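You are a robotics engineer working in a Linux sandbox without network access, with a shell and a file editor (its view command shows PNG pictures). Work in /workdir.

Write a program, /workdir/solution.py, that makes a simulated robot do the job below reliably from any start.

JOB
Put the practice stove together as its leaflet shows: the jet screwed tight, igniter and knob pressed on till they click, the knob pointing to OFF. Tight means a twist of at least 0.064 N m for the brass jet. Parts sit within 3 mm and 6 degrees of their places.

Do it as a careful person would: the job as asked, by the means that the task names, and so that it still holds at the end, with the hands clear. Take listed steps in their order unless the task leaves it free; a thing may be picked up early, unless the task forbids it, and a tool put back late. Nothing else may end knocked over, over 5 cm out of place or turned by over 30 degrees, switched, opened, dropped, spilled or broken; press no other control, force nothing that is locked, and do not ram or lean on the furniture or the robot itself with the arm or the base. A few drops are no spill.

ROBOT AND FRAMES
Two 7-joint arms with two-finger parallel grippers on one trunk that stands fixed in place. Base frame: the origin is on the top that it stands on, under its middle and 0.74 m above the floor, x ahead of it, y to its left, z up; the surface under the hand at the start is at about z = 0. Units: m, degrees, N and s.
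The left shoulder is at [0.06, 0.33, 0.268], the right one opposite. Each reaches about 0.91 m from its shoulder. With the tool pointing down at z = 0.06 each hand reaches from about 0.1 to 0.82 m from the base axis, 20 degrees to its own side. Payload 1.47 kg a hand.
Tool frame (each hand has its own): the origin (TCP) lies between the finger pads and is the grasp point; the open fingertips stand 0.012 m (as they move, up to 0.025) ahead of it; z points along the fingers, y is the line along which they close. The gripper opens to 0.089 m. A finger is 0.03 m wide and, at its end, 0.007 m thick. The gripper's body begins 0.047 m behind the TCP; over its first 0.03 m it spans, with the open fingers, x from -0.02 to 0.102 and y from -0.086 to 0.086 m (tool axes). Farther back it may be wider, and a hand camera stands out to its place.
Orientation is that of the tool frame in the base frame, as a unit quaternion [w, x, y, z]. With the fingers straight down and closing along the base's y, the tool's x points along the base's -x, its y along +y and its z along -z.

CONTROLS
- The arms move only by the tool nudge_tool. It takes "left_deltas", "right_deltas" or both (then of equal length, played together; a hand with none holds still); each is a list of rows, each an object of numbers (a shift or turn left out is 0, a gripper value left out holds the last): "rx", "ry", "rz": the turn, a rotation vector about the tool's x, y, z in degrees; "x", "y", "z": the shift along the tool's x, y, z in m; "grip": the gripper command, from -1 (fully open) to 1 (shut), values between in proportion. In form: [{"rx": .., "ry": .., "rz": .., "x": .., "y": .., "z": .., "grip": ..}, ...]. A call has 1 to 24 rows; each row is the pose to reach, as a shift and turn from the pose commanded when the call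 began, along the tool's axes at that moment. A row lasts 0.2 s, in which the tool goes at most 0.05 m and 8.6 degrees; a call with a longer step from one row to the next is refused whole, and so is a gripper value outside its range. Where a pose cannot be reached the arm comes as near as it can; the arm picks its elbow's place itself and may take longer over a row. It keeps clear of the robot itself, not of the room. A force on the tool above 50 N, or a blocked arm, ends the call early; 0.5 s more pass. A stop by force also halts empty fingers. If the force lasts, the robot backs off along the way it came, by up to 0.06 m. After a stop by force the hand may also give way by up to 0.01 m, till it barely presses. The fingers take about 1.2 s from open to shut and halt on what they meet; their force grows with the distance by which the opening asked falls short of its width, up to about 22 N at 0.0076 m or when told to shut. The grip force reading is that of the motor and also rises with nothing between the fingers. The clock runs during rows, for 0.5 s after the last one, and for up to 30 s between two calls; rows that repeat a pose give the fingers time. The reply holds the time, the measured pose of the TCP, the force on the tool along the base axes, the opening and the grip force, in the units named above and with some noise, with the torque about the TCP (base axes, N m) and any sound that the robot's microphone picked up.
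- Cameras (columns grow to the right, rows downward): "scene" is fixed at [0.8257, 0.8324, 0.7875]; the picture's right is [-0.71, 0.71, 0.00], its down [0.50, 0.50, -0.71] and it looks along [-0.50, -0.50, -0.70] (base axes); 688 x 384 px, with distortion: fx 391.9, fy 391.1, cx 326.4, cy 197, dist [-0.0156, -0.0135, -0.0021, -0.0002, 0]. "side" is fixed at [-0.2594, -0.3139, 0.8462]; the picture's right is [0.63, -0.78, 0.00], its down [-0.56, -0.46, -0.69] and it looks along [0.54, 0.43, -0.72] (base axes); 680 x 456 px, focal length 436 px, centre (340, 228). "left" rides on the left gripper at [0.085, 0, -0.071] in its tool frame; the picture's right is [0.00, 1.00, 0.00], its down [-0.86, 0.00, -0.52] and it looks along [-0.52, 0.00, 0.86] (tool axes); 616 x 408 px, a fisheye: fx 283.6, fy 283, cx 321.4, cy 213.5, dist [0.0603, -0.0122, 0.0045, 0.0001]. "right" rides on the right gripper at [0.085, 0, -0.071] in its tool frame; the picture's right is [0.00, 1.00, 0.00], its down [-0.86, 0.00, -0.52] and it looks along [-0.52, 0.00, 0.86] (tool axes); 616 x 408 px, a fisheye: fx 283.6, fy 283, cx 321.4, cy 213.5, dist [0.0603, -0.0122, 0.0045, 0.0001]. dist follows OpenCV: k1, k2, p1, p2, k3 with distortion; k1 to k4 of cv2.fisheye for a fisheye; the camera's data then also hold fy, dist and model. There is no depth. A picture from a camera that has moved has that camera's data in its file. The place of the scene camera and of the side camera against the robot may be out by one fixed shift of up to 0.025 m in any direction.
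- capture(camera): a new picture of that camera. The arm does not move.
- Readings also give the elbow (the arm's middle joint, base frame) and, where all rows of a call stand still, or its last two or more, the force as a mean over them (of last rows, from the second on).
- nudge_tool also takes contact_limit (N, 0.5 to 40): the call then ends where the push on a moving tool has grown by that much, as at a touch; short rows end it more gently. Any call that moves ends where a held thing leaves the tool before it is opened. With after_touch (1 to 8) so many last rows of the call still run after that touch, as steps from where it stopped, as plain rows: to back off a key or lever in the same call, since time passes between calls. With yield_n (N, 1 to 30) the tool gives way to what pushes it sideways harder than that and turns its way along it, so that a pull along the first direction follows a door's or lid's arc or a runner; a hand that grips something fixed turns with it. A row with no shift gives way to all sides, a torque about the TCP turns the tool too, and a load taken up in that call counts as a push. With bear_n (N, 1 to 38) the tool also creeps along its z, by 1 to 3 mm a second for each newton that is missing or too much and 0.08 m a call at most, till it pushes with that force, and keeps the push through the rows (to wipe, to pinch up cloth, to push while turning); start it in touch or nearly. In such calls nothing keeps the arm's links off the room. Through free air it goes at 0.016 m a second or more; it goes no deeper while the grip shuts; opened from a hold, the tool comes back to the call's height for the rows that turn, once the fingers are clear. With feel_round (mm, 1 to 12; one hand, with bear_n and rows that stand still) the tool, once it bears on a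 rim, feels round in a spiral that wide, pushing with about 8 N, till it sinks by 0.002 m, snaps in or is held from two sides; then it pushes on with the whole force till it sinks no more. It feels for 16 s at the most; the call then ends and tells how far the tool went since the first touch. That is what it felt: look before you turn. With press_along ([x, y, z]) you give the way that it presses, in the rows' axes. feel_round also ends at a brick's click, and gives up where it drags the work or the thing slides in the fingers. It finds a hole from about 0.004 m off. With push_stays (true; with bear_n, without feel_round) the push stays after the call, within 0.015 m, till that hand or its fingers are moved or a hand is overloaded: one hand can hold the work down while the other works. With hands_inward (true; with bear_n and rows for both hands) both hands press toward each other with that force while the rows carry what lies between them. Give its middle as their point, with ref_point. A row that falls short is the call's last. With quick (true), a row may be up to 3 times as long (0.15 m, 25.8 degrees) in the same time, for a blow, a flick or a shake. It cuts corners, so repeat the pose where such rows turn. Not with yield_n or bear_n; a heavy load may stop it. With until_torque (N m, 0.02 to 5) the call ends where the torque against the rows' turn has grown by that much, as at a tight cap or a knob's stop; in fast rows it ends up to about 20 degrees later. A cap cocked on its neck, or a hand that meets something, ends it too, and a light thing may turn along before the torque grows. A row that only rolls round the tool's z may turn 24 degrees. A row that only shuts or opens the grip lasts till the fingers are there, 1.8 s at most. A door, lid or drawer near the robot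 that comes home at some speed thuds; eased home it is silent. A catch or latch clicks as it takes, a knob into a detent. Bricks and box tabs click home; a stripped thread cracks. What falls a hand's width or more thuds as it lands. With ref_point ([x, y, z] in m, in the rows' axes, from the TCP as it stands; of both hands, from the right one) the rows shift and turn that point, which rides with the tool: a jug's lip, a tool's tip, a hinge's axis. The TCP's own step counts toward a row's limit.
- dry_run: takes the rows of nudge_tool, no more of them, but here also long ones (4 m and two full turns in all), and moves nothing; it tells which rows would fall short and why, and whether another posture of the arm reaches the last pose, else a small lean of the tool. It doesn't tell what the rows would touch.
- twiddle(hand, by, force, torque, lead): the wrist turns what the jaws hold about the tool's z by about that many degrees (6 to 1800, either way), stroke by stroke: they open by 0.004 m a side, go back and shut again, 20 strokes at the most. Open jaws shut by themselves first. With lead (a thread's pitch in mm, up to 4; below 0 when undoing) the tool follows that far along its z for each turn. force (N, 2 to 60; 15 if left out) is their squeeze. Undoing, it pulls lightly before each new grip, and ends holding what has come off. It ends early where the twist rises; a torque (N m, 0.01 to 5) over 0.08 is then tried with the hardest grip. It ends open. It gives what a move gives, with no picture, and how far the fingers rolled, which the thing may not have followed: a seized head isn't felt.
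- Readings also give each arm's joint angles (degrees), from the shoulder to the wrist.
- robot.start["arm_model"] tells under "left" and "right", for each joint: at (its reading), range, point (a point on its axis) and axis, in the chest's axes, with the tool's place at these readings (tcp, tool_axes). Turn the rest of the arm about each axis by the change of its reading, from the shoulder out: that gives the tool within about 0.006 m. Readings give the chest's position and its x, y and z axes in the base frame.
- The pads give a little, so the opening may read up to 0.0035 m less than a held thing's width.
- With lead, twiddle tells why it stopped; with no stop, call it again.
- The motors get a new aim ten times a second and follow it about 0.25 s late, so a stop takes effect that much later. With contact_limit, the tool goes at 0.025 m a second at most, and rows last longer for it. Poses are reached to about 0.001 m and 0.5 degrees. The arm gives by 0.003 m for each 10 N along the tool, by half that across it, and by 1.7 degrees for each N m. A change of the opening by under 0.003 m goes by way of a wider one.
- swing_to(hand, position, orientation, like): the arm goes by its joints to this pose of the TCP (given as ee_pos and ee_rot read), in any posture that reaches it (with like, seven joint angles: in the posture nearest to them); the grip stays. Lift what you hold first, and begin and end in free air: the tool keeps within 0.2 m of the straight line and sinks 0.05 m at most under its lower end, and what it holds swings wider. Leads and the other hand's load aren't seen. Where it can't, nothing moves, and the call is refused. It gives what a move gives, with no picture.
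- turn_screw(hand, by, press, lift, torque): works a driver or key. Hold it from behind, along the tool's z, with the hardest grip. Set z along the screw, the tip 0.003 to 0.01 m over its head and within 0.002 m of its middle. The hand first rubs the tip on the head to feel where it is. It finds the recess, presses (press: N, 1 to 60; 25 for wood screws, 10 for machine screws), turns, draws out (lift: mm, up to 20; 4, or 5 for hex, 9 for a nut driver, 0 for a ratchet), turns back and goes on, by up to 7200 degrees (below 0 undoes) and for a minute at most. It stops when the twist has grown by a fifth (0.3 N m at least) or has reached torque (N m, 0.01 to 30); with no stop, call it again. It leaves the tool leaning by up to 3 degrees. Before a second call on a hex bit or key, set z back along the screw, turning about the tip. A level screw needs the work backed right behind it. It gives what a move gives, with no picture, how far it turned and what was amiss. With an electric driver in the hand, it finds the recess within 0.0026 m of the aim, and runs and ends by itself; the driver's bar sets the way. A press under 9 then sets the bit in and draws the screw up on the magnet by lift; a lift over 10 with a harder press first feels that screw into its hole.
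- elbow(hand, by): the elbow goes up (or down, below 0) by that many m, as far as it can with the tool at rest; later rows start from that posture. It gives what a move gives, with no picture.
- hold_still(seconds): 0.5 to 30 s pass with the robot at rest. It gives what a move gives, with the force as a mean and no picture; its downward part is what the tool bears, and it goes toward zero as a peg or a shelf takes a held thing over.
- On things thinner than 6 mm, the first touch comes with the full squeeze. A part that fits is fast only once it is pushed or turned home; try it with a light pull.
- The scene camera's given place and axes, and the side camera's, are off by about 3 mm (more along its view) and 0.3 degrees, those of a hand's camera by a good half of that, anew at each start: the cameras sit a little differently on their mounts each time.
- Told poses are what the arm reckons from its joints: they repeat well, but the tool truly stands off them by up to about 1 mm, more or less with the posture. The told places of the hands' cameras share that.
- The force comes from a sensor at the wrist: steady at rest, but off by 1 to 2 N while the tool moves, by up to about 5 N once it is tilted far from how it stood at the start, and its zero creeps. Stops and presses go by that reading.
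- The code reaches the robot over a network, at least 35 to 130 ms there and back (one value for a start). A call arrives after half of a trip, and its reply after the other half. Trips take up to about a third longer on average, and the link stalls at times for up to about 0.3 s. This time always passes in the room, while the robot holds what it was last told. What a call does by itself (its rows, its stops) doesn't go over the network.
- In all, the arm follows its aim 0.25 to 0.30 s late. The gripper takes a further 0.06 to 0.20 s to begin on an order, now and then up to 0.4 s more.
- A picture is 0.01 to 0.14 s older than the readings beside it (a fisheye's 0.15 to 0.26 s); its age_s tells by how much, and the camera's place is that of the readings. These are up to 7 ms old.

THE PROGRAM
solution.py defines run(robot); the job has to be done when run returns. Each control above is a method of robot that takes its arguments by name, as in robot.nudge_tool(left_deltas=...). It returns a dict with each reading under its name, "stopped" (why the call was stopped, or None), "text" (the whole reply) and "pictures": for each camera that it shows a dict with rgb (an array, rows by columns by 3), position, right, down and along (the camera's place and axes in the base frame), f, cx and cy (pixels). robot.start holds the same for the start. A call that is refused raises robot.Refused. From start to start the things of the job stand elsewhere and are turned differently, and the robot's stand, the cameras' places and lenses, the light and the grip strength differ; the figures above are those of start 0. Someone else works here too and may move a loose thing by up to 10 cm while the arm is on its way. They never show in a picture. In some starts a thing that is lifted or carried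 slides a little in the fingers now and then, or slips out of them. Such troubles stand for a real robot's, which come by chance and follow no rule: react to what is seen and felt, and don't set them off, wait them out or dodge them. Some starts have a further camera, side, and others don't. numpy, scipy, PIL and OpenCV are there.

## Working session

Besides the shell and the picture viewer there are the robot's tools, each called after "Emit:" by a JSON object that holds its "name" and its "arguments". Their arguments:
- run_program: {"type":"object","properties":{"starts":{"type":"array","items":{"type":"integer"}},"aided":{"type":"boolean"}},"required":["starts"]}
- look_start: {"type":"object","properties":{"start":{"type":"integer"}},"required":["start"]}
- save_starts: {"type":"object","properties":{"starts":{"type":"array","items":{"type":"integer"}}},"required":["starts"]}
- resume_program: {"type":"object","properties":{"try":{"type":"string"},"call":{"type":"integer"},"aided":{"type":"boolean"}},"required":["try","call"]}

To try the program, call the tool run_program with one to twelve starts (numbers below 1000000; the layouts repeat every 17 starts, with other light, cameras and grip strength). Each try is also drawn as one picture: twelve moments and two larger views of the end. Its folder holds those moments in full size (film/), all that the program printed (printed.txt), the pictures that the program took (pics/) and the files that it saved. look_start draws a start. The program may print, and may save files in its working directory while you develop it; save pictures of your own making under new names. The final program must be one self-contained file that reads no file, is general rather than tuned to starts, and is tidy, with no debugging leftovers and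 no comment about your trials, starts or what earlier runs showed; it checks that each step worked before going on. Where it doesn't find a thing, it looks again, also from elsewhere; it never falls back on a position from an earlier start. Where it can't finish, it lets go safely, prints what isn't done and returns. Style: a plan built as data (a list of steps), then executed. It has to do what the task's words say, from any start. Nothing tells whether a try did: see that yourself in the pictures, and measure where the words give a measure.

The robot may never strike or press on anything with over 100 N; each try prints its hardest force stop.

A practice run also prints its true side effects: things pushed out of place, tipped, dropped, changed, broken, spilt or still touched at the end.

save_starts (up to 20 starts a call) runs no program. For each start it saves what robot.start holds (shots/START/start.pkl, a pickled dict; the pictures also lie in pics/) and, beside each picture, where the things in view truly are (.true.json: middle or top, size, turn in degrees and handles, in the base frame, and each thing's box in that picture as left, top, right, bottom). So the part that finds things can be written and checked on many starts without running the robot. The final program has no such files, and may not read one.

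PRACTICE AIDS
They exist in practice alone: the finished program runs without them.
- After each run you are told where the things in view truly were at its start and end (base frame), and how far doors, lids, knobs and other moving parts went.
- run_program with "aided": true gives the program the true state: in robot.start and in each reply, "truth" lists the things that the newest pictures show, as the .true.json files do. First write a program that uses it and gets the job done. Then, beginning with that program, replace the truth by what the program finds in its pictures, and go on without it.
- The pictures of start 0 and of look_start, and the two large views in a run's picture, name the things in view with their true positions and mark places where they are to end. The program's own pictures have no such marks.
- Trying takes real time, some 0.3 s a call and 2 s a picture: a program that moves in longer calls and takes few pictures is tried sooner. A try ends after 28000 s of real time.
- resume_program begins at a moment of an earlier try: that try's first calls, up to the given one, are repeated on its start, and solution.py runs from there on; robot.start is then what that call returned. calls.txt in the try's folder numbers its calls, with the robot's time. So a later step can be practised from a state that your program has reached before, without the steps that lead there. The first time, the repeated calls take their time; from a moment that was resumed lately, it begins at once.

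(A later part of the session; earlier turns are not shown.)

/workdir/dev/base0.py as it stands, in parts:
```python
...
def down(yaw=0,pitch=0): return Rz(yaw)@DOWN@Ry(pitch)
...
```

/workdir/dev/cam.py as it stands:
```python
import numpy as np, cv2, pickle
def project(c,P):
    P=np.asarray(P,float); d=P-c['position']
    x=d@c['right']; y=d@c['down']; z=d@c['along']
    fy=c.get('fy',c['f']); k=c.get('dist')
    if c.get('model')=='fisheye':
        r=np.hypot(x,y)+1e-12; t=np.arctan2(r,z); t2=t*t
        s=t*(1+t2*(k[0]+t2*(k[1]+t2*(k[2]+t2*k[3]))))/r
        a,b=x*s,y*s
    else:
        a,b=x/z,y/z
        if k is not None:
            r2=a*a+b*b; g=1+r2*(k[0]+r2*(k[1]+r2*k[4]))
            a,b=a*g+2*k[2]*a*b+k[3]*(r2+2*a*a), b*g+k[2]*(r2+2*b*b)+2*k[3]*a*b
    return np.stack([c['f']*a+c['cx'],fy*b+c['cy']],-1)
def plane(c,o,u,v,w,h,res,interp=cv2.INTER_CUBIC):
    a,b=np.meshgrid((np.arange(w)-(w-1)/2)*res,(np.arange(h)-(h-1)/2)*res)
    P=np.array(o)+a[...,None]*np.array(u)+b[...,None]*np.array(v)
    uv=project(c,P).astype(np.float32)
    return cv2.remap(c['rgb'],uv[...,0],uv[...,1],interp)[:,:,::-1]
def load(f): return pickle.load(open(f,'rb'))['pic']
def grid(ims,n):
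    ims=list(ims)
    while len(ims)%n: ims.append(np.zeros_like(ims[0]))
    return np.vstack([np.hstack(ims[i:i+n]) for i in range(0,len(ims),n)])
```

View /workdir/v/a.png

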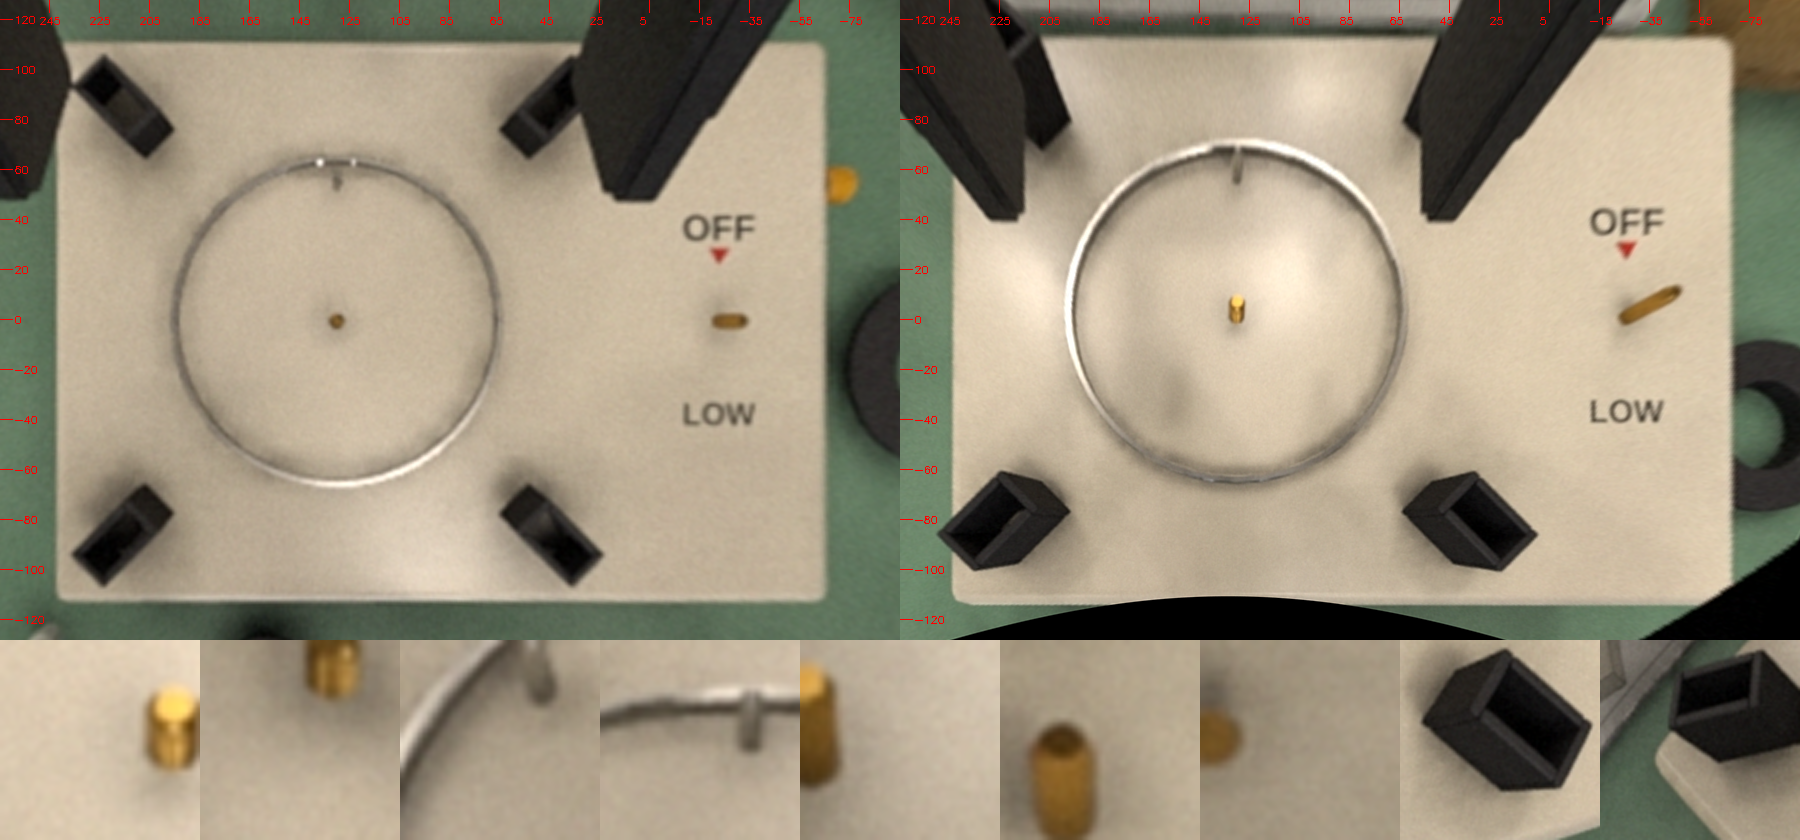

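```bash
cd /workdir; mkdir -p src; cat > src/10_geometry.py <<'EOF'
# ---------------------------------------------------------------- geometry

UP = np.array([0.0, 0.0, 1.0])
TOOL_DOWN = np.diag([-1.0, 1.0, -1.0])


def spin(vector):
    """Rotation matrix of a rotation vector in degrees."""
    return Rotation.from_rotvec(vector, degrees=True).as_matrix()


def unspin(matrix):
    return Rotation.from_matrix(matrix).as_rotvec(degrees=True)


def frame(position=(0, 0, 0), rotation=np.eye(3)):
    pose = np.eye(4)
    pose[:3, :3], pose[:3, 3] = rotation, position
    return pose


def upright(x=0.0, y=0.0, z=0.0, yaw=0.0):
    return frame((x, y, z), spin((0, 0, yaw)))


def tool_pose(position, yaw, pitch=0.0, roll=0.0):
    """Fingers down; at yaw 0 the camera sits toward -x, and a pitch of 31 makes it look straight down."""
    return frame(position, spin((0, 0, yaw)) @ TOOL_DOWN @ spin((0, pitch, 0)) @ spin((roll, 0, 0)))


def moved(pose, shift):
    """The pose shifted along the axes that it is given in."""
    return frame(pose[:3, 3] + shift, pose[:3, :3])


def apply(pose, points):
    return np.asarray(points, float) @ pose[:3, :3].T + pose[:3, 3]


def yaw_of(pose):
    return np.degrees(np.arctan2(pose[1, 0], pose[0, 0]))


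def tilt_of(pose):
    return np.degrees(np.arccos(np.clip(pose[2, 2], -1, 1)))


def wrap(angle):
    return (angle + 180.0) % 360.0 - 180.0


def apart(a, b):
    """Level distance between two poses."""
    return norm(a[:2, 3] - b[:2, 3])


def circle(radius, z, x=0.0, y=0.0, count=36):
    angle = np.linspace(0, 2 * np.pi, count, endpoint=False)
    return np.c_[x + radius * np.cos(angle), y + radius * np.sin(angle), np.full(count, z)]


def lathe(*profile, x=0.0, y=0.0, count=36):
    """Corners of a round body with these (radius, height) pairs."""
    return np.vstack([circle(radius, z, x, y, count) for radius, z in profile])


def box(xs, ys, zs):
    return np.array(list(itertools.product(xs, ys, zs)), float)


EOF
cat > src/00_head.py <<'EOF'
import itertools
from dataclasses import dataclass, field

import cv2
import numpy as np
from numpy.linalg import inv, norm
from scipy import ndimage
from scipy.sparse.csgraph import dijkstra
from scipy.spatial.transform import Rotation

EOF
cat > dev/meas.py <<'EOF'
import pickle,sys
exec(open('/workdir/src/00_head.py').read()); exec(open('/workdir/src/10_geometry.py').read())
from cam import project, grid
np.set_printoptions(precision=4,suppress=True,linewidth=200)
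def cam_of(c,d):
    T=frame(c['position'],np.array([c['right'],c['down'],c['along']]).T)@frame(d[:3]/1000,spin(d[3:]))
    e=dict(c); e['position']=T[:3,3]; e['right'],e['down'],e['along']=T[:3,:3].T
    return e
def hull_samples(c,P,gap=3):
    d=P-c['position']; a=d.mean(0); a/=norm(a); u=np.cross(a,c['down']); u/=norm(u); v=np.cross(a,u)
    xy=np.c_[d@u,d@v]/(d@a)[:,None]
    h=cv2.convexHull(xy.astype(np.float32),returnPoints=False)[:,0]; g=np.roll(h,-1)
    uv=project(c,P); L=norm(uv[g]-uv[h],axis=1); s=np.r_[0,np.cumsum(L)]
    t=np.arange(0.3,s[-1],min(gap,s[-1]/24)); k=np.searchsorted(s,t)-1; f=(t-s[k])/L[k]
    return h[k],g[k],f
def at(P,i,j,f): return P[i]*(1-f[:,None])+P[j]*f[:,None]
def edges(img,uv,n,reach,sign):
    s=np.arange(-reach-1,reach+1.01,0.25); t=n[:,::-1]*[1,-1]
    prof=0
    for o in(-0.7,0,0.7):
        q=(uv+o*t)[:,None]+s[None,:,None]*n[:,None]
        prof=prof+cv2.remap(img,q[...,0].astype(np.float32),q[...,1].astype(np.float32),cv2.INTER_CUBIC)/3
    g=ndimage.gaussian_filter1d(prof,2.5,axis=1,order=1,mode='nearest')*4
    g=norm(g,axis=2) if sign==0 else sign*(g if g.ndim==2 else g.mean(2))
    g=g[:,3:-3]; s=s[3:-3]
    k=np.clip(g.argmax(1),1,len(s)-2); r=np.arange(len(k)); a,b,cc=g[r,k-1],g[r,k],g[r,k+1]
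    ok=(b>=a)&(b>=cc)
    return s[k]+0.25*np.clip(0.5*(a-cc)/np.minimum(a-2*b+cc,-1e-9),-1,1),b*ok
def chan(c,name):
    f=c['rgb'].astype(np.float32)
    if name=='rgb': return f,0
    if name=='dark': return f.mean(2),1
    if name=='light': return f.mean(2),-1
    if name=='green': return 2*(f[...,1]-(f[...,0]+f[...,2])/2),1
    if name=='ungreen': return 2*(f[...,1]-(f[...,0]+f[...,2])/2),-1
    if name=='blue': return f[...,2]*1.25-f[...,0],1
def solve(model,x0,sig,cams,reaches=(7,5,3,2,2,2),minstr=4,mask=None,out=None,zoom=None):
    names=list(x0); x=np.array([x0[k] for k in names]+[0]*7,float); xp=x.copy()
    sg=np.array([sig.get(k,5) for k in names]+[2,2,2,.2,.2,.2,0.15])
    if 'cam' in sig: x[-7:-1]=xp[-7:-1]=sig['cam']; sg[-7:-1]*=0.02
    M=lambda x: model(type('P',(),dict(zip(names,x))))
    for reach in reaches:
        obs=[]
        for ci,c in enumerate(cams):
            e=cam_of(c,x[-7:-1])
            for pi,(P,ch,*flt) in enumerate(M(x)):
                P=P/1000
                if ((P-e['position'])@e['along']).min()<0.01: continue
                i,j,f=hull_samples(e,P); Q=at(P,i,j,f); uv=project(e,Q); t=project(e,Q+0.01*(P[j]-P[i]))-uv
                n=t[:,::-1]*[1,-1]; n/=norm(n,axis=1)[:,None]; n*=np.sign(((uv-uv.mean(0))*n).sum(1))[:,None]
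                img,sn=chan(c,ch); off,st=edges(img,uv,n,reach,sn)
                ok=(st>minstr)&(uv>6).all(1)&(uv<[609,401]).all(1)&(norm(uv-[321,213],axis=1)<310)
                if mask is not None: ok&=~mask[np.clip(uv[:,1],0,407).astype(int),np.clip(uv[:,0],0,615).astype(int)]
                if flt: ok&=flt[0](Q*1000,e)
                obs.append((ci,pi,i[ok],j[ok],f[ok],n[ok],(uv+off[:,None]*n)[ok],sn if ch in('dark','light') else 0))
        def res(x):
            m=M(x); es=[cam_of(c,x[-7:-1]) for c in cams]
            return np.concatenate([((project(es[ci],at(m[pi][0]/1000,i,j,f))-tg)*n).sum(1)+x[-1]*sn for ci,pi,i,j,f,n,tg,sn in obs])
        r=res(x); J=np.array([(res(x+1e-3*np.eye(len(x))[k])-r)/1e-3 for k in range(len(x))]).T
        dx=np.zeros(len(x))
        for it in range(8):
            w=1/(1+((r+J@dx)/(0.2*reach))**2)/0.5**2
            Hh=J.T@(J*w[:,None])+np.diag(sg**-2.); dx=-np.linalg.solve(Hh,J.T@(w*r)+(x-xp)/sg**2)
        x+=dx
    sd=np.sqrt(np.diag(inv(Hh)))
    print('  '.join(f'{k}={a:.2f}({b:.2f})' for k,a,b in zip(names,x,sd)),'\n cam',x[-7:],'med res',np.median(abs(res(x))).round(3),len(r))
    ims=[]
    for ci,c in enumerate(cams):
        S=4; im=cv2.convertScaleAbs(cv2.resize(c['rgb'][:,:,::-1],None,fx=S,fy=S,interpolation=cv2.INTER_CUBIC),alpha=1.3); e=cam_of(c,x[-7:-1]); m=M(x); U=[]
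        for cj,pi,i,j,f,n,tg,sn in obs:
            if cj==ci:
                for u in project(e,at(m[pi][0]/1000,i,j,f)): cv2.circle(im,tuple(((u+0.5)*S).astype(int)),1,(255,255,0),-1); U.append((u+.5)*S)
        if U:
            U=np.array(U); mid=(U.min(0)+U.max(0))/2; sz=int((U.max(0)-U.min(0)).max()+40)
            ims.append(cv2.resize(cv2.getRectSubPix(im,(sz,sz),tuple(mid))[::-1,::-1],(zoom or 400,)*2,interpolation=cv2.INTER_AREA))
    return dict(zip(names,x)),x[-7:-1],ims
def ld(run,*fs): return [pickle.load(open(f'/workdir/runs/{run}/{f}.pkl','rb'))['pic'] for f in fs]
EOF
cat > dev/m1.py <<'EOF'
from meas import *
cams=ld('003_start4','stove0','stove1','stove2','stove3','stove4','spin0','spin1','spin2','spin3')
mask=cv2.dilate((np.max([c['rgb'].max(2) for c in cams],0)<75).astype(np.uint8),np.ones((13,13)))>0
def model(p):
    T=upright(p.x,p.y,p.z,p.yaw); m=[]
    for a in(45,135,225,315): m.append((apply(T@upright(yaw=a),box((p.R-p.L/2,p.R+p.L/2),(-p.W/2,p.W/2),(0,p.H))),'dark'))
    m.append((apply(T,lathe((p.sr,0),(p.sr,p.sh))),'blue'))
    m.append((apply(T,lathe((p.kr,0),(p.kr,p.kh),x=p.kx,y=p.ky)),'blue'))
    m.append((apply(T,lathe((p.pr,0),(p.pr,p.ph),x=p.px,y=p.py)),'dark',lambda Q,e:Q[:,2]<p.z+3))
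    m.append((apply(T,np.array([[p.tx,p.ty,0],[p.tx+p.tl,p.ty+p.tw,0],[p.tx+p.tl,p.ty-p.tw,0]])),'blue'))
    return m
x0=dict(x=320,y=129.5,z=68,yaw=0,R=116,L=29,W=16,H=26,sr=3,sh=9,kr=3,kh=15,kx=0,ky=-153,pr=2,ph=12,px=55,py=0,tx=23,ty=-153,tl=7,tw=4)
p,cam,ims=solve(model,x0,dict(ph=0.01),cams,mask=mask,zoom=600)
p,cam,ims=solve(model,p,dict(ph=0.01),cams,mask=mask,zoom=600,reaches=(5,3,2,2,2))
pickle.dump(cam,open('/workdir/dev/camL.pkl','wb'))
cv2.imwrite('/workdir/v/a.png',grid(ims[1:4],3))
cams=ld('003_start4','cup0','cup1','cup2','cup3')
def model(p):
    T=upright(p.x,p.y,0,0)
    return [(apply(T,lathe((p.R,p.H),(p.R,0))),'green',lambda Q,e:Q[:,2]>5),(apply(T,circle(p.r,p.H2)),'dark'),(apply(T,circle(p.tr,p.th)),'dark'),(apply(T,circle(p.tR,p.th)),'light')]
p,_,ims=solve(model,dict(x=309,y=392.5,R=43,H=22,H2=22,r=35.5,tr=9,tR=13,th=36),dict(cam=cam),cams,reaches=(4,3,2,2,2))
cams=ld('003_start4','flame0','flame1','flame2')
def model(p):
    T=upright(p.x,p.y,0,0)
    return [(apply(T,circle(p.R,p.H)),'rgb'),(apply(T,circle(p.r,p.H2)),'rgb'),(apply(T,circle(p.r2,p.H3)),'ungreen',lambda Q,e:(Q[:,:2]-[p.x,p.y])@(e['position'][:2]-[p.x/1000,p.y/1000])<-1)]
p,_,i2=solve(model,dict(x=169,y=551,R=46,H=18,H2=18,r=29,r2=29,H3=0),dict(cam=cam,H3=0.1),cams,reaches=(4,3,2,2,2)); ims+=i2
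cams=ld('003_start4','drip0','drip1','drip2')
def model(p):
    T=upright(p.x,p.y,0,0)
    return [(apply(T,circle(p.R,p.H,count=90)),'rgb'),(apply(T,circle(p.r,p.H2,count=90)),'ungreen')]
p,_,i2=solve(model,dict(x=488,y=512,R=89,H=14,H2=2,r=66),dict(cam=cam),cams,reaches=(4,3,2,2,2),mask=mask); ims+=i2
cams=ld('003_start4','cover0','cover1','cover2')
def model(p):
    T=upright(p.x,p.y,0,0)
    return [(apply(T,lathe((p.R,p.H),(p.R,p.H1))),'dark'),(apply(T,circle(p.r,p.H2)),'dark',lambda Q,e:(Q[:,:2]-[p.x,p.y])@(e['position'][:2]-[p.x/1000,p.y/1000])<-1),(apply(T,circle(p.r,p.H2)),'light',lambda Q,e:(Q[:,:2]-[p.x,p.y])@(e['position'][:2]-[p.x/1000,p.y/1000])>1),(apply(T,circle(p.r2,0)),'light',lambda Q,e:(Q[:,:2]-[p.x,p.y])@(e['position'][:2]-[p.x/1000,p.y/1000])<-1)]
p,camR,i2=solve(model,dict(x=297,y=-168,R=48,H=9,H1=5,H2=11,r=25,r2=25),dict(x=.3,y=.3,H2=0.3,R=0.2),cams,reaches=(8,6,4,3,2,2,2),minstr=2); ims+=i2
cams=ld('003_start4','crown0','crown1','crown2')
def model(p):
    T=upright(p.x,p.y,0,0)
    return [(apply(T,circle(p.R,p.H)),'rgb'),(apply(T,circle(p.r,p.H)),'rgb')]
p,_,i2=solve(model,dict(x=227,y=-372,R=20,H=22,r=12),dict(cam=camR),cams,reaches=(4,3,2,2,2)); ims+=i2[:2]
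cv2.imwrite('/workdir/v/b.png',grid(ims,5))
EOF
cd dev; python3 m1.py
```

```text
x=319.51(0.03)  y=129.55(0.03)  z=70.99(0.06)  yaw=-0.10(0.01)  R=112.00(0.02)  L=28.70(0.06)  W=16.71(0.06)  H=23.43(0.06)  sr=2.66(0.03)  sh=7.38(0.14)  kr=2.68(0.03)  kh=13.01(0.13)  kx=-0.06(0.04)  ky=-150.05(0.04)  pr=1.98(0.07)  ph=12.00(0.01)  px=52.92(0.10)  py=-0.13(0.07)  tx=21.45(0.17)  ty=-149.97(0.05)  tl=7.46(0.18)  tw=4.05(0.10) 
 cam [-0.7699 -0.2944  2.9403 -0.0308 -0.0585  0.0082 -0.1027] med res 0.212 2023
x=319.51(0.03)  y=129.55(0.03)  z=70.99(0.06)  yaw=-0.10(0.01)  R=112.00(0.02)  L=28.70(0.06)  W=16.71(0.06)  H=23.43(0.06)  sr=2.66(0.03)  sh=7.38(0.14)  kr=2.68(0.03)  kh=13.01(0.13)  kx=-0.06(0.04)  ky=-150.05(0.04)  pr=1.98(0.07)  ph=12.00(0.01)  px=52.92(0.10)  py=-0.12(0.07)  tx=21.44(0.17)  ty=-149.97(0.05)  tl=7.47(0.18)  tw=4.05(0.10) 
 cam [-0.7699 -0.2953  2.9409 -0.031  -0.0585  0.0081 -0.1022] med res 0.211 2023
x=303.98(0.03)  y=392.77(0.03)  R=44.08(0.04)  H=24.21(0.09)  H2=23.74(0.07)  r=36.89(0.07)  tr=9.84(0.07)  tR=13.46(0.07)  th=36.07(0.06) 
 cam [-0.6477 -0.3731  2.9427 -0.0284 -0.0553  0.008  -0.3802] med res 0.497 1309
x=168.76(0.04)  y=551.38(0.04)  R=46.17(0.03)  H=17.51(0.06)  H2=17.37(0.07)  r=30.22(0.02)  r2=29.00(5.00)  H3=0.00(0.10) 
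 cam [-0.7363 -0.3594  2.9403 -0.0281 -0.0577  0.0081  0.    ] med res 0.361 821
x=487.61(0.04)  y=511.93(0.05)  R=88.73(0.04)  H=12.47(0.07)  H2=2.46(0.08)  r=65.51(0.04) 
 cam [-0.7995 -0.3383  2.9391 -0.0307 -0.0592  0.0082  0.    ] med res 0.545 1302
x=296.45(0.08)  y=-167.46(0.13)  R=48.08(0.17)  H=9.63(0.12)  H1=6.96(0.25)  H2=10.35(0.17)  r=24.93(0.10)  r2=24.52(0.15) 
 cam [ 3.8865  1.496   0.5999  0.323  -0.5486  0.8483 -0.0026] med res 0.239 657
x=226.60(0.05)  y=-371.88(0.06)  R=19.65(0.03)  H=21.51(0.17)  r=12.32(0.03) 
 cam [ 3.8865  1.4955  0.5998  0.323  -0.5486  0.8483  0.    ] med res 0.341 384
```

View /workdir/v/b.png

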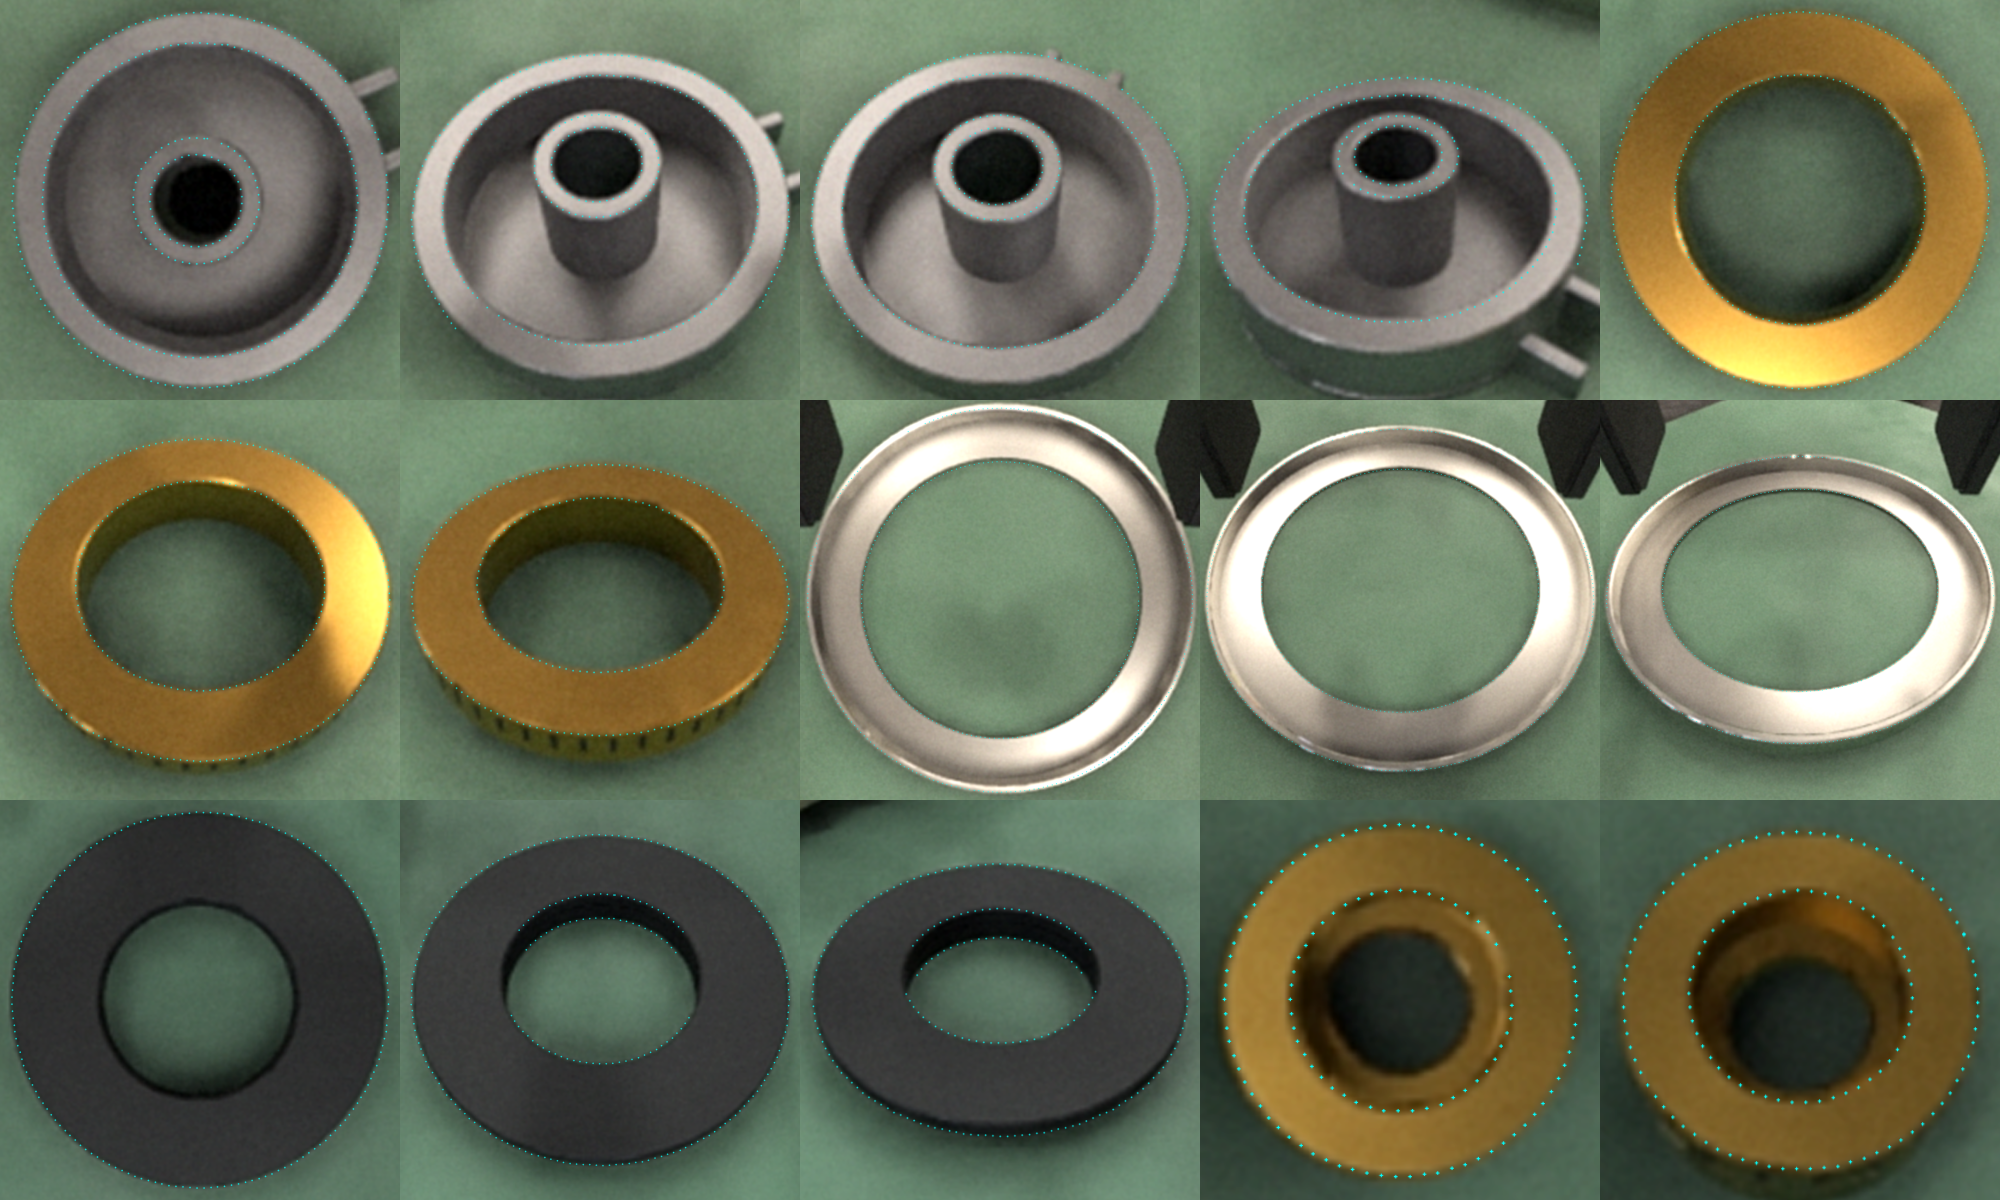

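```bash
cd /workdir; cat > src/20_kinematics.py <<'EOF'
# ---------------------------------------------------------------- the arms' shape and reach

FULL_OPENING = 0.089
FINGER_HALF_WIDTH = 0.015

# Balls round an arm that stands straight up: link, x, y, z from the shoulder, radius.
ARM_BALLS = np.array([
    (0, 0, 0, -0.26, 0.064), (0, -0.06, 0, -0.24, 0.04), (0, 0, 0, -0.21, 0.052), (0, 0, 0, -0.17, 0.052),
    (0, 0, 0, -0.13, 0.052), (1, 0, 0, -0.09, 0.052), (1, 0, -0.01, -0.045, 0.055), (1, 0, -0.02, 0, 0.058),
    (2, 0, 0.05, 0, 0.06), (2, 0, 0.045, 0.06, 0.06), (2, 0, 0.015, 0.12, 0.058), (2, 0, 0, 0.18, 0.052),
    (3, 0.015, 0, 0.24, 0.056), (3, 0.0525, -0.01, 0.293, 0.06), (4, 0.0525, 0.05, 0.293, 0.058),
    (4, 0.02, 0.05, 0.34, 0.056), (4, -0.015, 0.025, 0.39, 0.056), (4, -0.025, 0, 0.44, 0.048),
    (5, -0.025, 0, 0.49, 0.045), (5, -0.025, 0.03, 0.54, 0.045), (5, -0.025, 0.055, 0.59, 0.042),
    (5, -0.025, 0.05, 0.635, 0.042), (6, -0.03, 0, 0.635, 0.046), (6, -0.07, 0, 0.64, 0.046),
    (6, -0.101, 0, 0.625, 0.044), (6, -0.101, 0, 0.67, 0.044)])
# Balls round the gripper's body and its camera: x, y, z in the tool frame, radius.
HAND_BALLS = np.array([
    (0, 0, -0.175, 0.045), (0, -0.012, -0.135, 0.042), (0, 0.012, -0.135, 0.042), (0, -0.02, -0.1, 0.037),
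    (0, 0.02, -0.1, 0.037), (-0.04, 0, -0.1, 0.027), (0.055, 0, -0.113, 0.012), (0.093, 0, -0.084, 0.024),
    *((x, y, -0.062, 0.017) for x in (-0.013, 0.013) for y in (-0.038, -0.013, 0.013, 0.038))])


def fingertip(opening):
    """How far the fingertips stand ahead of the TCP; they swing on 55 mm links."""
    return 0.0253 - 1.05 * (0.055 - np.sqrt(0.055 ** 2 - (opening / 2 - 0.01) ** 2))


def hand_balls(opening):
    tip, side = fingertip(opening), opening / 2
    knuckle = np.array([np.interp(opening, (0, 0.045, 0.089), values)
                        for values in ((0.044, 0.064, 0.078), (-0.042, -0.049, -0.067))])
    root = np.array([side + 0.009, tip - 0.05])
    finger = [(x, side + 0.004, tip - 0.009, 0.005) for x in (-0.011, 0, 0.011)]
    finger += [(x, side + 0.006, tip - back, 0.008) for x in (-0.008, 0.008) for back in (0.02, 0.034)]
    finger += [(0, *(root + share * (knuckle - root)), 0.012) for share in (0, 0.5, 1)]
    return np.vstack([HAND_BALLS, finger, np.array(finger) * (1, -1, 1, 1)])


@dataclass
class Solid:
    """A box, or an upright cylinder, that the arms keep clear of."""
    pose: np.ndarray
    half: tuple
    round: bool = False

    @staticmethod
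    def block(pose, xs, ys, zs):
        low, high = np.array([xs, ys, zs]).T
        return Solid(pose @ frame((low + high) / 2), (high - low) / 2)

    @staticmethod
    def drum(pose, radius, height):
        return Solid(pose @ upright(z=height / 2), (radius, radius, height / 2), True)

    def distance(self, points):
        local = np.abs((points - self.pose[:3, 3]) @ self.pose[:3, :3])
        if self.round:
            local = np.stack([np.hypot(local[..., 0], local[..., 1]), local[..., 2]], -1)
        gap = local - self.half[-local.shape[-1]:]
        return norm(np.maximum(gap, 0), axis=-1) + np.minimum(gap.max(-1), 0)


TABLE = Solid.block(upright(), (-2, 2), (-2, 2), (-1, 0))
TRUNK = [Solid.drum(upright(), 0.058, 0.09), Solid.block(upright(), (-0.14, 0.045), (-0.04, 0.04), (0.05, 0.14)),
         Solid.drum(upright(-0.1), 0.045, 0.9)]


class Chain:
    """Kinematics of one arm, for many postures at once. Angles are the joints' readings."""

    def __init__(self, start, name):
        model = start["arm_model"][name]
        chest = frame(start["chest position"], np.array(start["chest axes"]).T)
        self.limits = np.array(model["range"], float)
        self.points = apply(chest, model["point"])
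        self.axes = np.array(model["axis"]) @ chest[:3, :3].T
        self.axes /= norm(self.axes, axis=1, keepdims=True)
        self.tcp = chest @ frame(model["tcp"], Rotation.from_matrix(np.array(model["tool_axes"]).T).as_matrix())
        straight = self.links(-np.array([model["at"]]))[0]
        self.points = np.array([apply(link, point) for link, point in zip(straight, self.points)])
        self.axes = np.array([link[:3, :3] @ axis for link, axis in zip(straight, self.axes)])
        self.tcp = straight[-1] @ self.tcp
        self.shoulder = self.points[0]
        self.sense = np.sign(self.axes[0, 2])

    def links(self, postures):
        """How each of the eight links has moved from the straight posture."""
        links = np.tile(np.eye(4), (len(postures), 8, 1, 1))
        for joint, (point, axis) in enumerate(zip(self.points, self.axes)):
            angle = np.radians(postures[:, joint])[:, None, None]
            cross = np.cross(np.eye(3), axis)
            step = links[:, joint + 1]
            step[:, :3, :3] += np.sin(angle) * cross + (1 - np.cos(angle)) * (cross @ cross)
            step[:, :3, 3] = point - step[:, :3, :3] @ point
            links[:, joint + 1] = links[:, joint] @ step
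        return links

    def pose(self, posture):
        return self.links(np.array([posture]))[0, -1] @ self.tcp

    def solve(self, poses, seeds, rounds=30):
        """Postures near the seeds, with the third joint kept, and which of them reach their poses."""
        postures, free = np.array(seeds, float), [0, 1, 3, 4, 5, 6]
        for _ in range(rounds):
            links = self.links(postures)
            tool = links[:, -1] @ self.tcp
            turn = Rotation.from_matrix(poses[:, :3, :3] @ tool[:, :3, :3].transpose(0, 2, 1)).as_rotvec()
            error = np.c_[poses[:, :3, 3] - tool[:, :3, 3], 0.25 * turn]
            axes = np.einsum("njab,jb->nja", links[:, free, :3, :3], self.axes[free])
            points = np.einsum("njab,jb->nja", links[:, free, :3, :3], self.points[free]) + links[:, free, :3, 3]
            slope = np.concatenate([np.cross(axes, tool[:, None, :3, 3] - points), 0.25 * axes], axis=2)
            step = np.linalg.solve(slope @ slope.transpose(0, 2, 1) + 2e-4 * np.eye(6), slope @ error[..., None])
            step = np.degrees(step[..., 0])
            postures[:, free] += step * np.minimum(1, 25 / (np.abs(step).max(1, keepdims=True) + 1e-9))
        postures[:, ::2] = wrap(postures[:, ::2])
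        return postures, (norm(error, axis=1) < 2e-4) & (self.play(postures) > 4) & (postures[:, 3] > 25)

    def play(self, postures):
        """Degrees to the nearest joint limit."""
        return np.minimum(postures - self.limits[:, 0], self.limits[:, 1] - postures).min(-1)

    def postures_for(self, poses, twists=(0, -25, 25), wrists=(0,)):
        """Postures that reach the poses, and the index of the pose for each."""
        index, seeds = [], []
        for number, pose in enumerate(poses):
            offset = pose[:3, 3] - 0.25 * pose[:3, 2] - self.shoulder
            bearing = np.degrees(np.arctan2(offset[1], offset[0]))
            lean, bend = (np.interp(norm(offset[:2]), (0.15, 0.4, 0.7), ends) for ends in ((-45, -10, 50), (165, 135, 55)))
            for twist, wrist in itertools.product(twists, wrists):
                roll = self.sense * (bearing - yaw_of(pose)) + wrist
                seeds.append((self.sense * bearing - twist, lean, twist, bend, wrist,
                              (180 - lean - bend) * np.cos(np.radians(wrist)), roll))
                index.append(number)
        postures, good = self.solve(np.array(poses)[index], seeds)
        return postures[good], np.array(index)[good]

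    def balls(self, postures, tool_balls):
        """Centres (posture, ball, 3) and radii of the balls round the arm, then of those that ride with the tool."""
        link = np.r_[ARM_BALLS[:, 0].astype(int), np.full(len(tool_balls), 7)]
        centres = np.vstack([ARM_BALLS[:, 1:4] + self.shoulder, apply(self.tcp, tool_balls[:, :3])])
        links = self.links(postures)[:, link]
        return (np.einsum("nkab,kb->nka", links[..., :3, :3], centres) + links[..., :3, 3],
                np.r_[ARM_BALLS[:, 4], tool_balls[:, 3]])


EOF
cat > dev/t1.py <<'EOF'
from meas import *
exec(open('/workdir/src/20_kinematics.py').read())
ims=[]
for s,cn in[(1,'side'),(5,'side'),(0,'side'),(3,'scene'),(6,'scene'),(16,'scene')]:
    st=pickle.load(open(f'/workdir/shots/{s}/start.pkl','rb')); c=st['pictures'][cn]; im=c['rgb'][:,:,::-1].copy()
    m=np.zeros(im.shape[:2],np.uint8)
    for n in('left','right'):
        ch=Chain(st,n); C,r=ch.balls(np.array([st[n+'_joint angles']]),hand_balls(0.089))
        for p,rr in zip(C[0],r):
            z=(p-c['position'])@c['along']
            if z>0.1: cv2.circle(m,tuple(project(c,p).round().astype(int)),int(c['f']*rr/z+.5),255,-1)
    cv2.drawContours(im,cv2.findContours(m,cv2.RETR_LIST,cv2.CHAIN_APPROX_NONE)[0],-1,(0,0,255))
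    for so in TRUNK:
        P=apply(so.pose,lathe((so.half[0],-so.half[2]),(so.half[0],so.half[2])) if so.round else box(*[(-h,h) for h in so.half]))
        P=P[(P-c['position'])@c['along']>0.1]
        cv2.polylines(im,[cv2.convexHull(project(c,P).astype(np.int32))],True,(0,255,255))
    ims.append(cv2.resize(im,(680,456)))
cv2.imwrite('/workdir/v/a.png',grid(ims,3))
import time; t=time.time()
for n in('left','right'):
    ch=Chain(st,n); q,i=ch.postures_for([tool_pose((0.32,0.13,0.1),y) for y in range(0,360,30)]); print(len(q),time.time()-t); print(q[::5].round(0))
EOF
cd dev; python3 t1.py
```

```text
Traceback (most recent call last):
  File "/workdir/dev/t1.py", line 21, in <module>
    ch=Chain(st,n); q,i=ch.postures_for([tool_pose((0.32,0.13,0.1),y) for y in range(0,360,30)]); print(len(q),time.time()-t); print(q[::5].round(0))
                        ~~~~~~~~~~~~~~~^^^^^^^^^^^^^^^^^^^^^^^^^^^^^^^^^^^^^^^^^^^^^^^^^^^^^^^^^
  File "<string>", line 134, in postures_for
  File "<string>", line 110, in solve
ValueError: operands could not be broadcast together with shapes (36,6,3) (6,36,3) 
```

View /workdir/v/a.png

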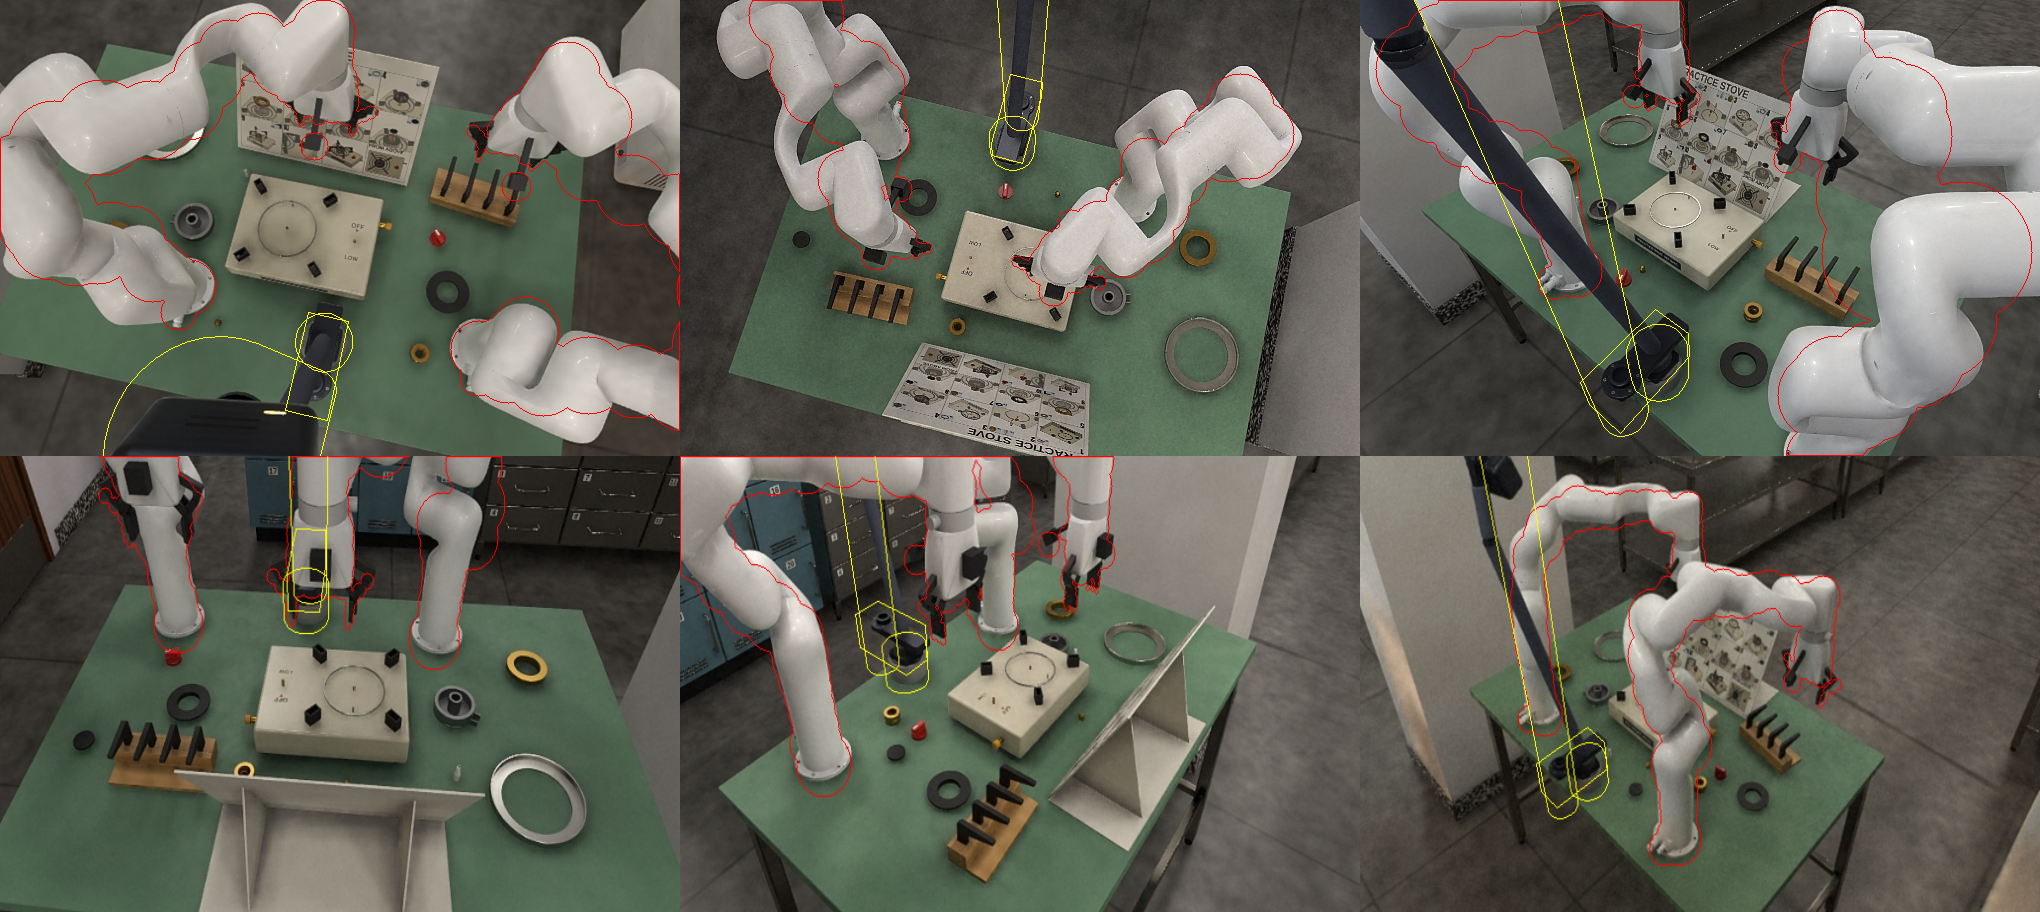

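```bash
cd /workdir; python3 - <<'EOF'
import re
s=open('src/20_kinematics.py').read()
s=s.replace('''            axes = np.einsum("njab,jb->nja", links[:, free, :3, :3], self.axes[free])
            points = np.einsum("njab,jb->nja", links[:, free, :3, :3], self.points[free]) + links[:, free, :3, 3]
''','''            links = links[:, free]
            axes = np.einsum("njab,jb->nja", links[..., :3, :3], self.axes[free])
            points = np.einsum("njab,jb->nja", links[..., :3, :3], self.points[free]) + links[..., :3, 3]
''')
open('src/20_kinematics.py','w').write(s)
EOF
cat > dev/t2.py <<'EOF'
from meas import *
exec(open('/workdir/src/20_kinematics.py').read())
rng={0:(-.26,-.11),1:(-.11,.07),2:(-.07,.2),3:(.18,.36),4:(.22,.47),5:(.45,.70),6:(.57,.72)}
out=[]
for link,(z0,z1) in rng.items():
    G=np.stack(np.meshgrid(np.arange(-.16,.161,.008),np.arange(-.16,.161,.008),np.arange(z0,z1,.008),indexing='ij'),-1)
    bad=np.zeros(G.shape[:3]); cnt=bad.copy()
    for s in range(17):
        st=pickle.load(open(f'/workdir/shots/{s}/start.pkl','rb'))
        for cn in('side','scene'):
            c=st['pictures'][cn]; f=c['rgb'].astype(float); bg=(f[...,1]>1.12*f[...,0])|(f.mean(2)<85)
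            for n in('left','right'):
                ch=Chain(st,n); T=ch.links(np.array([st[n+'_joint angles']]))[0,link]
                P=apply(T,G+ch.shoulder); uv=project(c,P).round().astype(int)
                d=P-c['position']
                ok=(d@c['along']>0.6*norm(d,axis=-1))&(uv>=0).all(-1)&(uv[...,0]<f.shape[1])&(uv[...,1]<f.shape[0])
                cnt+=ok; bad[ok]+=bg[uv[ok][:,1],uv[ok][:,0]]
    keep=(bad<0.13*cnt)&(cnt>5)
    print('link',link)
    for k in range(0,G.shape[2],4):
        P=G[:,:,k][keep[:,:,k]]
        if len(P): print('  z %.3f x %.3f %.3f y %.3f %.3f'%(P[0,2],P[:,0].min(),P[:,0].max(),P[:,1].min(),P[:,1].max()))
EOF
cd dev; python3 t2.py
```

```text
link 0
  z -0.260 x -0.064 0.040 y -0.040 0.056
  z -0.228 x -0.080 0.048 y -0.056 0.064
  z -0.196 x -0.056 0.040 y -0.048 0.056
  z -0.164 x -0.064 0.040 y -0.048 0.048
  z -0.132 x -0.064 0.040 y -0.048 0.048
link 1
  z -0.110 x -0.048 0.040 y -0.048 0.048
  z -0.078 x -0.056 0.040 y -0.048 0.048
  z -0.046 x -0.072 0.040 y -0.048 0.048
  z -0.014 x -0.064 0.040 y -0.048 0.064
  z 0.018 x -0.048 0.048 y -0.056 0.056
  z 0.050 x -0.088 0.048 y -0.048 0.048
link 2
  z -0.070 x -0.088 0.000 y -0.040 0.040
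  z -0.038 x -0.088 0.024 y -0.048 0.048
  z -0.006 x -0.080 0.048 y -0.048 0.056
  z 0.026 x -0.056 0.064 y -0.048 0.056
  z 0.058 x 0.008 0.072 y -0.032 0.032
  z 0.090 x -0.056 0.064 y -0.040 0.040
  z 0.122 x -0.040 0.064 y -0.048 0.048
  z 0.154 x -0.032 0.072 y -0.096 0.056
  z 0.186 x -0.040 0.064 y -0.048 0.048
link 3
  z 0.180 x -0.040 0.056 y -0.064 0.056
  z 0.212 x -0.040 0.056 y -0.048 0.064
  z 0.244 x -0.040 0.072 y -0.088 0.056
  z 0.276 x -0.024 0.096 y -0.072 0.064
  z 0.308 x -0.016 0.160 y -0.064 0.080
  z 0.340 x 0.032 0.160 y -0.064 0.064
link 4
  z 0.252 x 0.016 0.160 y -0.064 0.064
  z 0.284 x -0.008 0.160 y -0.072 0.064
  z 0.316 x -0.088 0.160 y -0.064 0.056
  z 0.348 x -0.088 0.160 y -0.064 0.072
  z 0.380 x -0.096 0.016 y -0.064 0.080
  z 0.412 x -0.088 0.008 y -0.056 0.072
  z 0.444 x -0.088 0.000 y -0.040 0.040
link 5
  z 0.450 x -0.088 0.000 y -0.040 0.040
  z 0.482 x -0.088 0.008 y -0.040 0.040
  z 0.514 x -0.048 -0.048 y 0.008 0.016
  z 0.610 x -0.096 0.000 y -0.056 0.056
  z 0.642 x -0.104 0.016 y -0.080 0.064
  z 0.674 x -0.096 0.072 y -0.048 0.048
link 6
  z 0.570 x -0.112 0.160 y -0.048 0.040
  z 0.602 x -0.136 0.160 y -0.072 0.064
  z 0.634 x -0.136 0.160 y -0.080 0.056
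  z 0.666 x -0.136 0.000 y -0.056 0.040
  z 0.698 x -0.136 -0.056 y -0.072 0.040/workdir/dev/t2.py:14: RuntimeWarning: invalid value encountered in cast
  P=apply(T,G+ch.shoulder); uv=project(c,P).round().astype(int)
```

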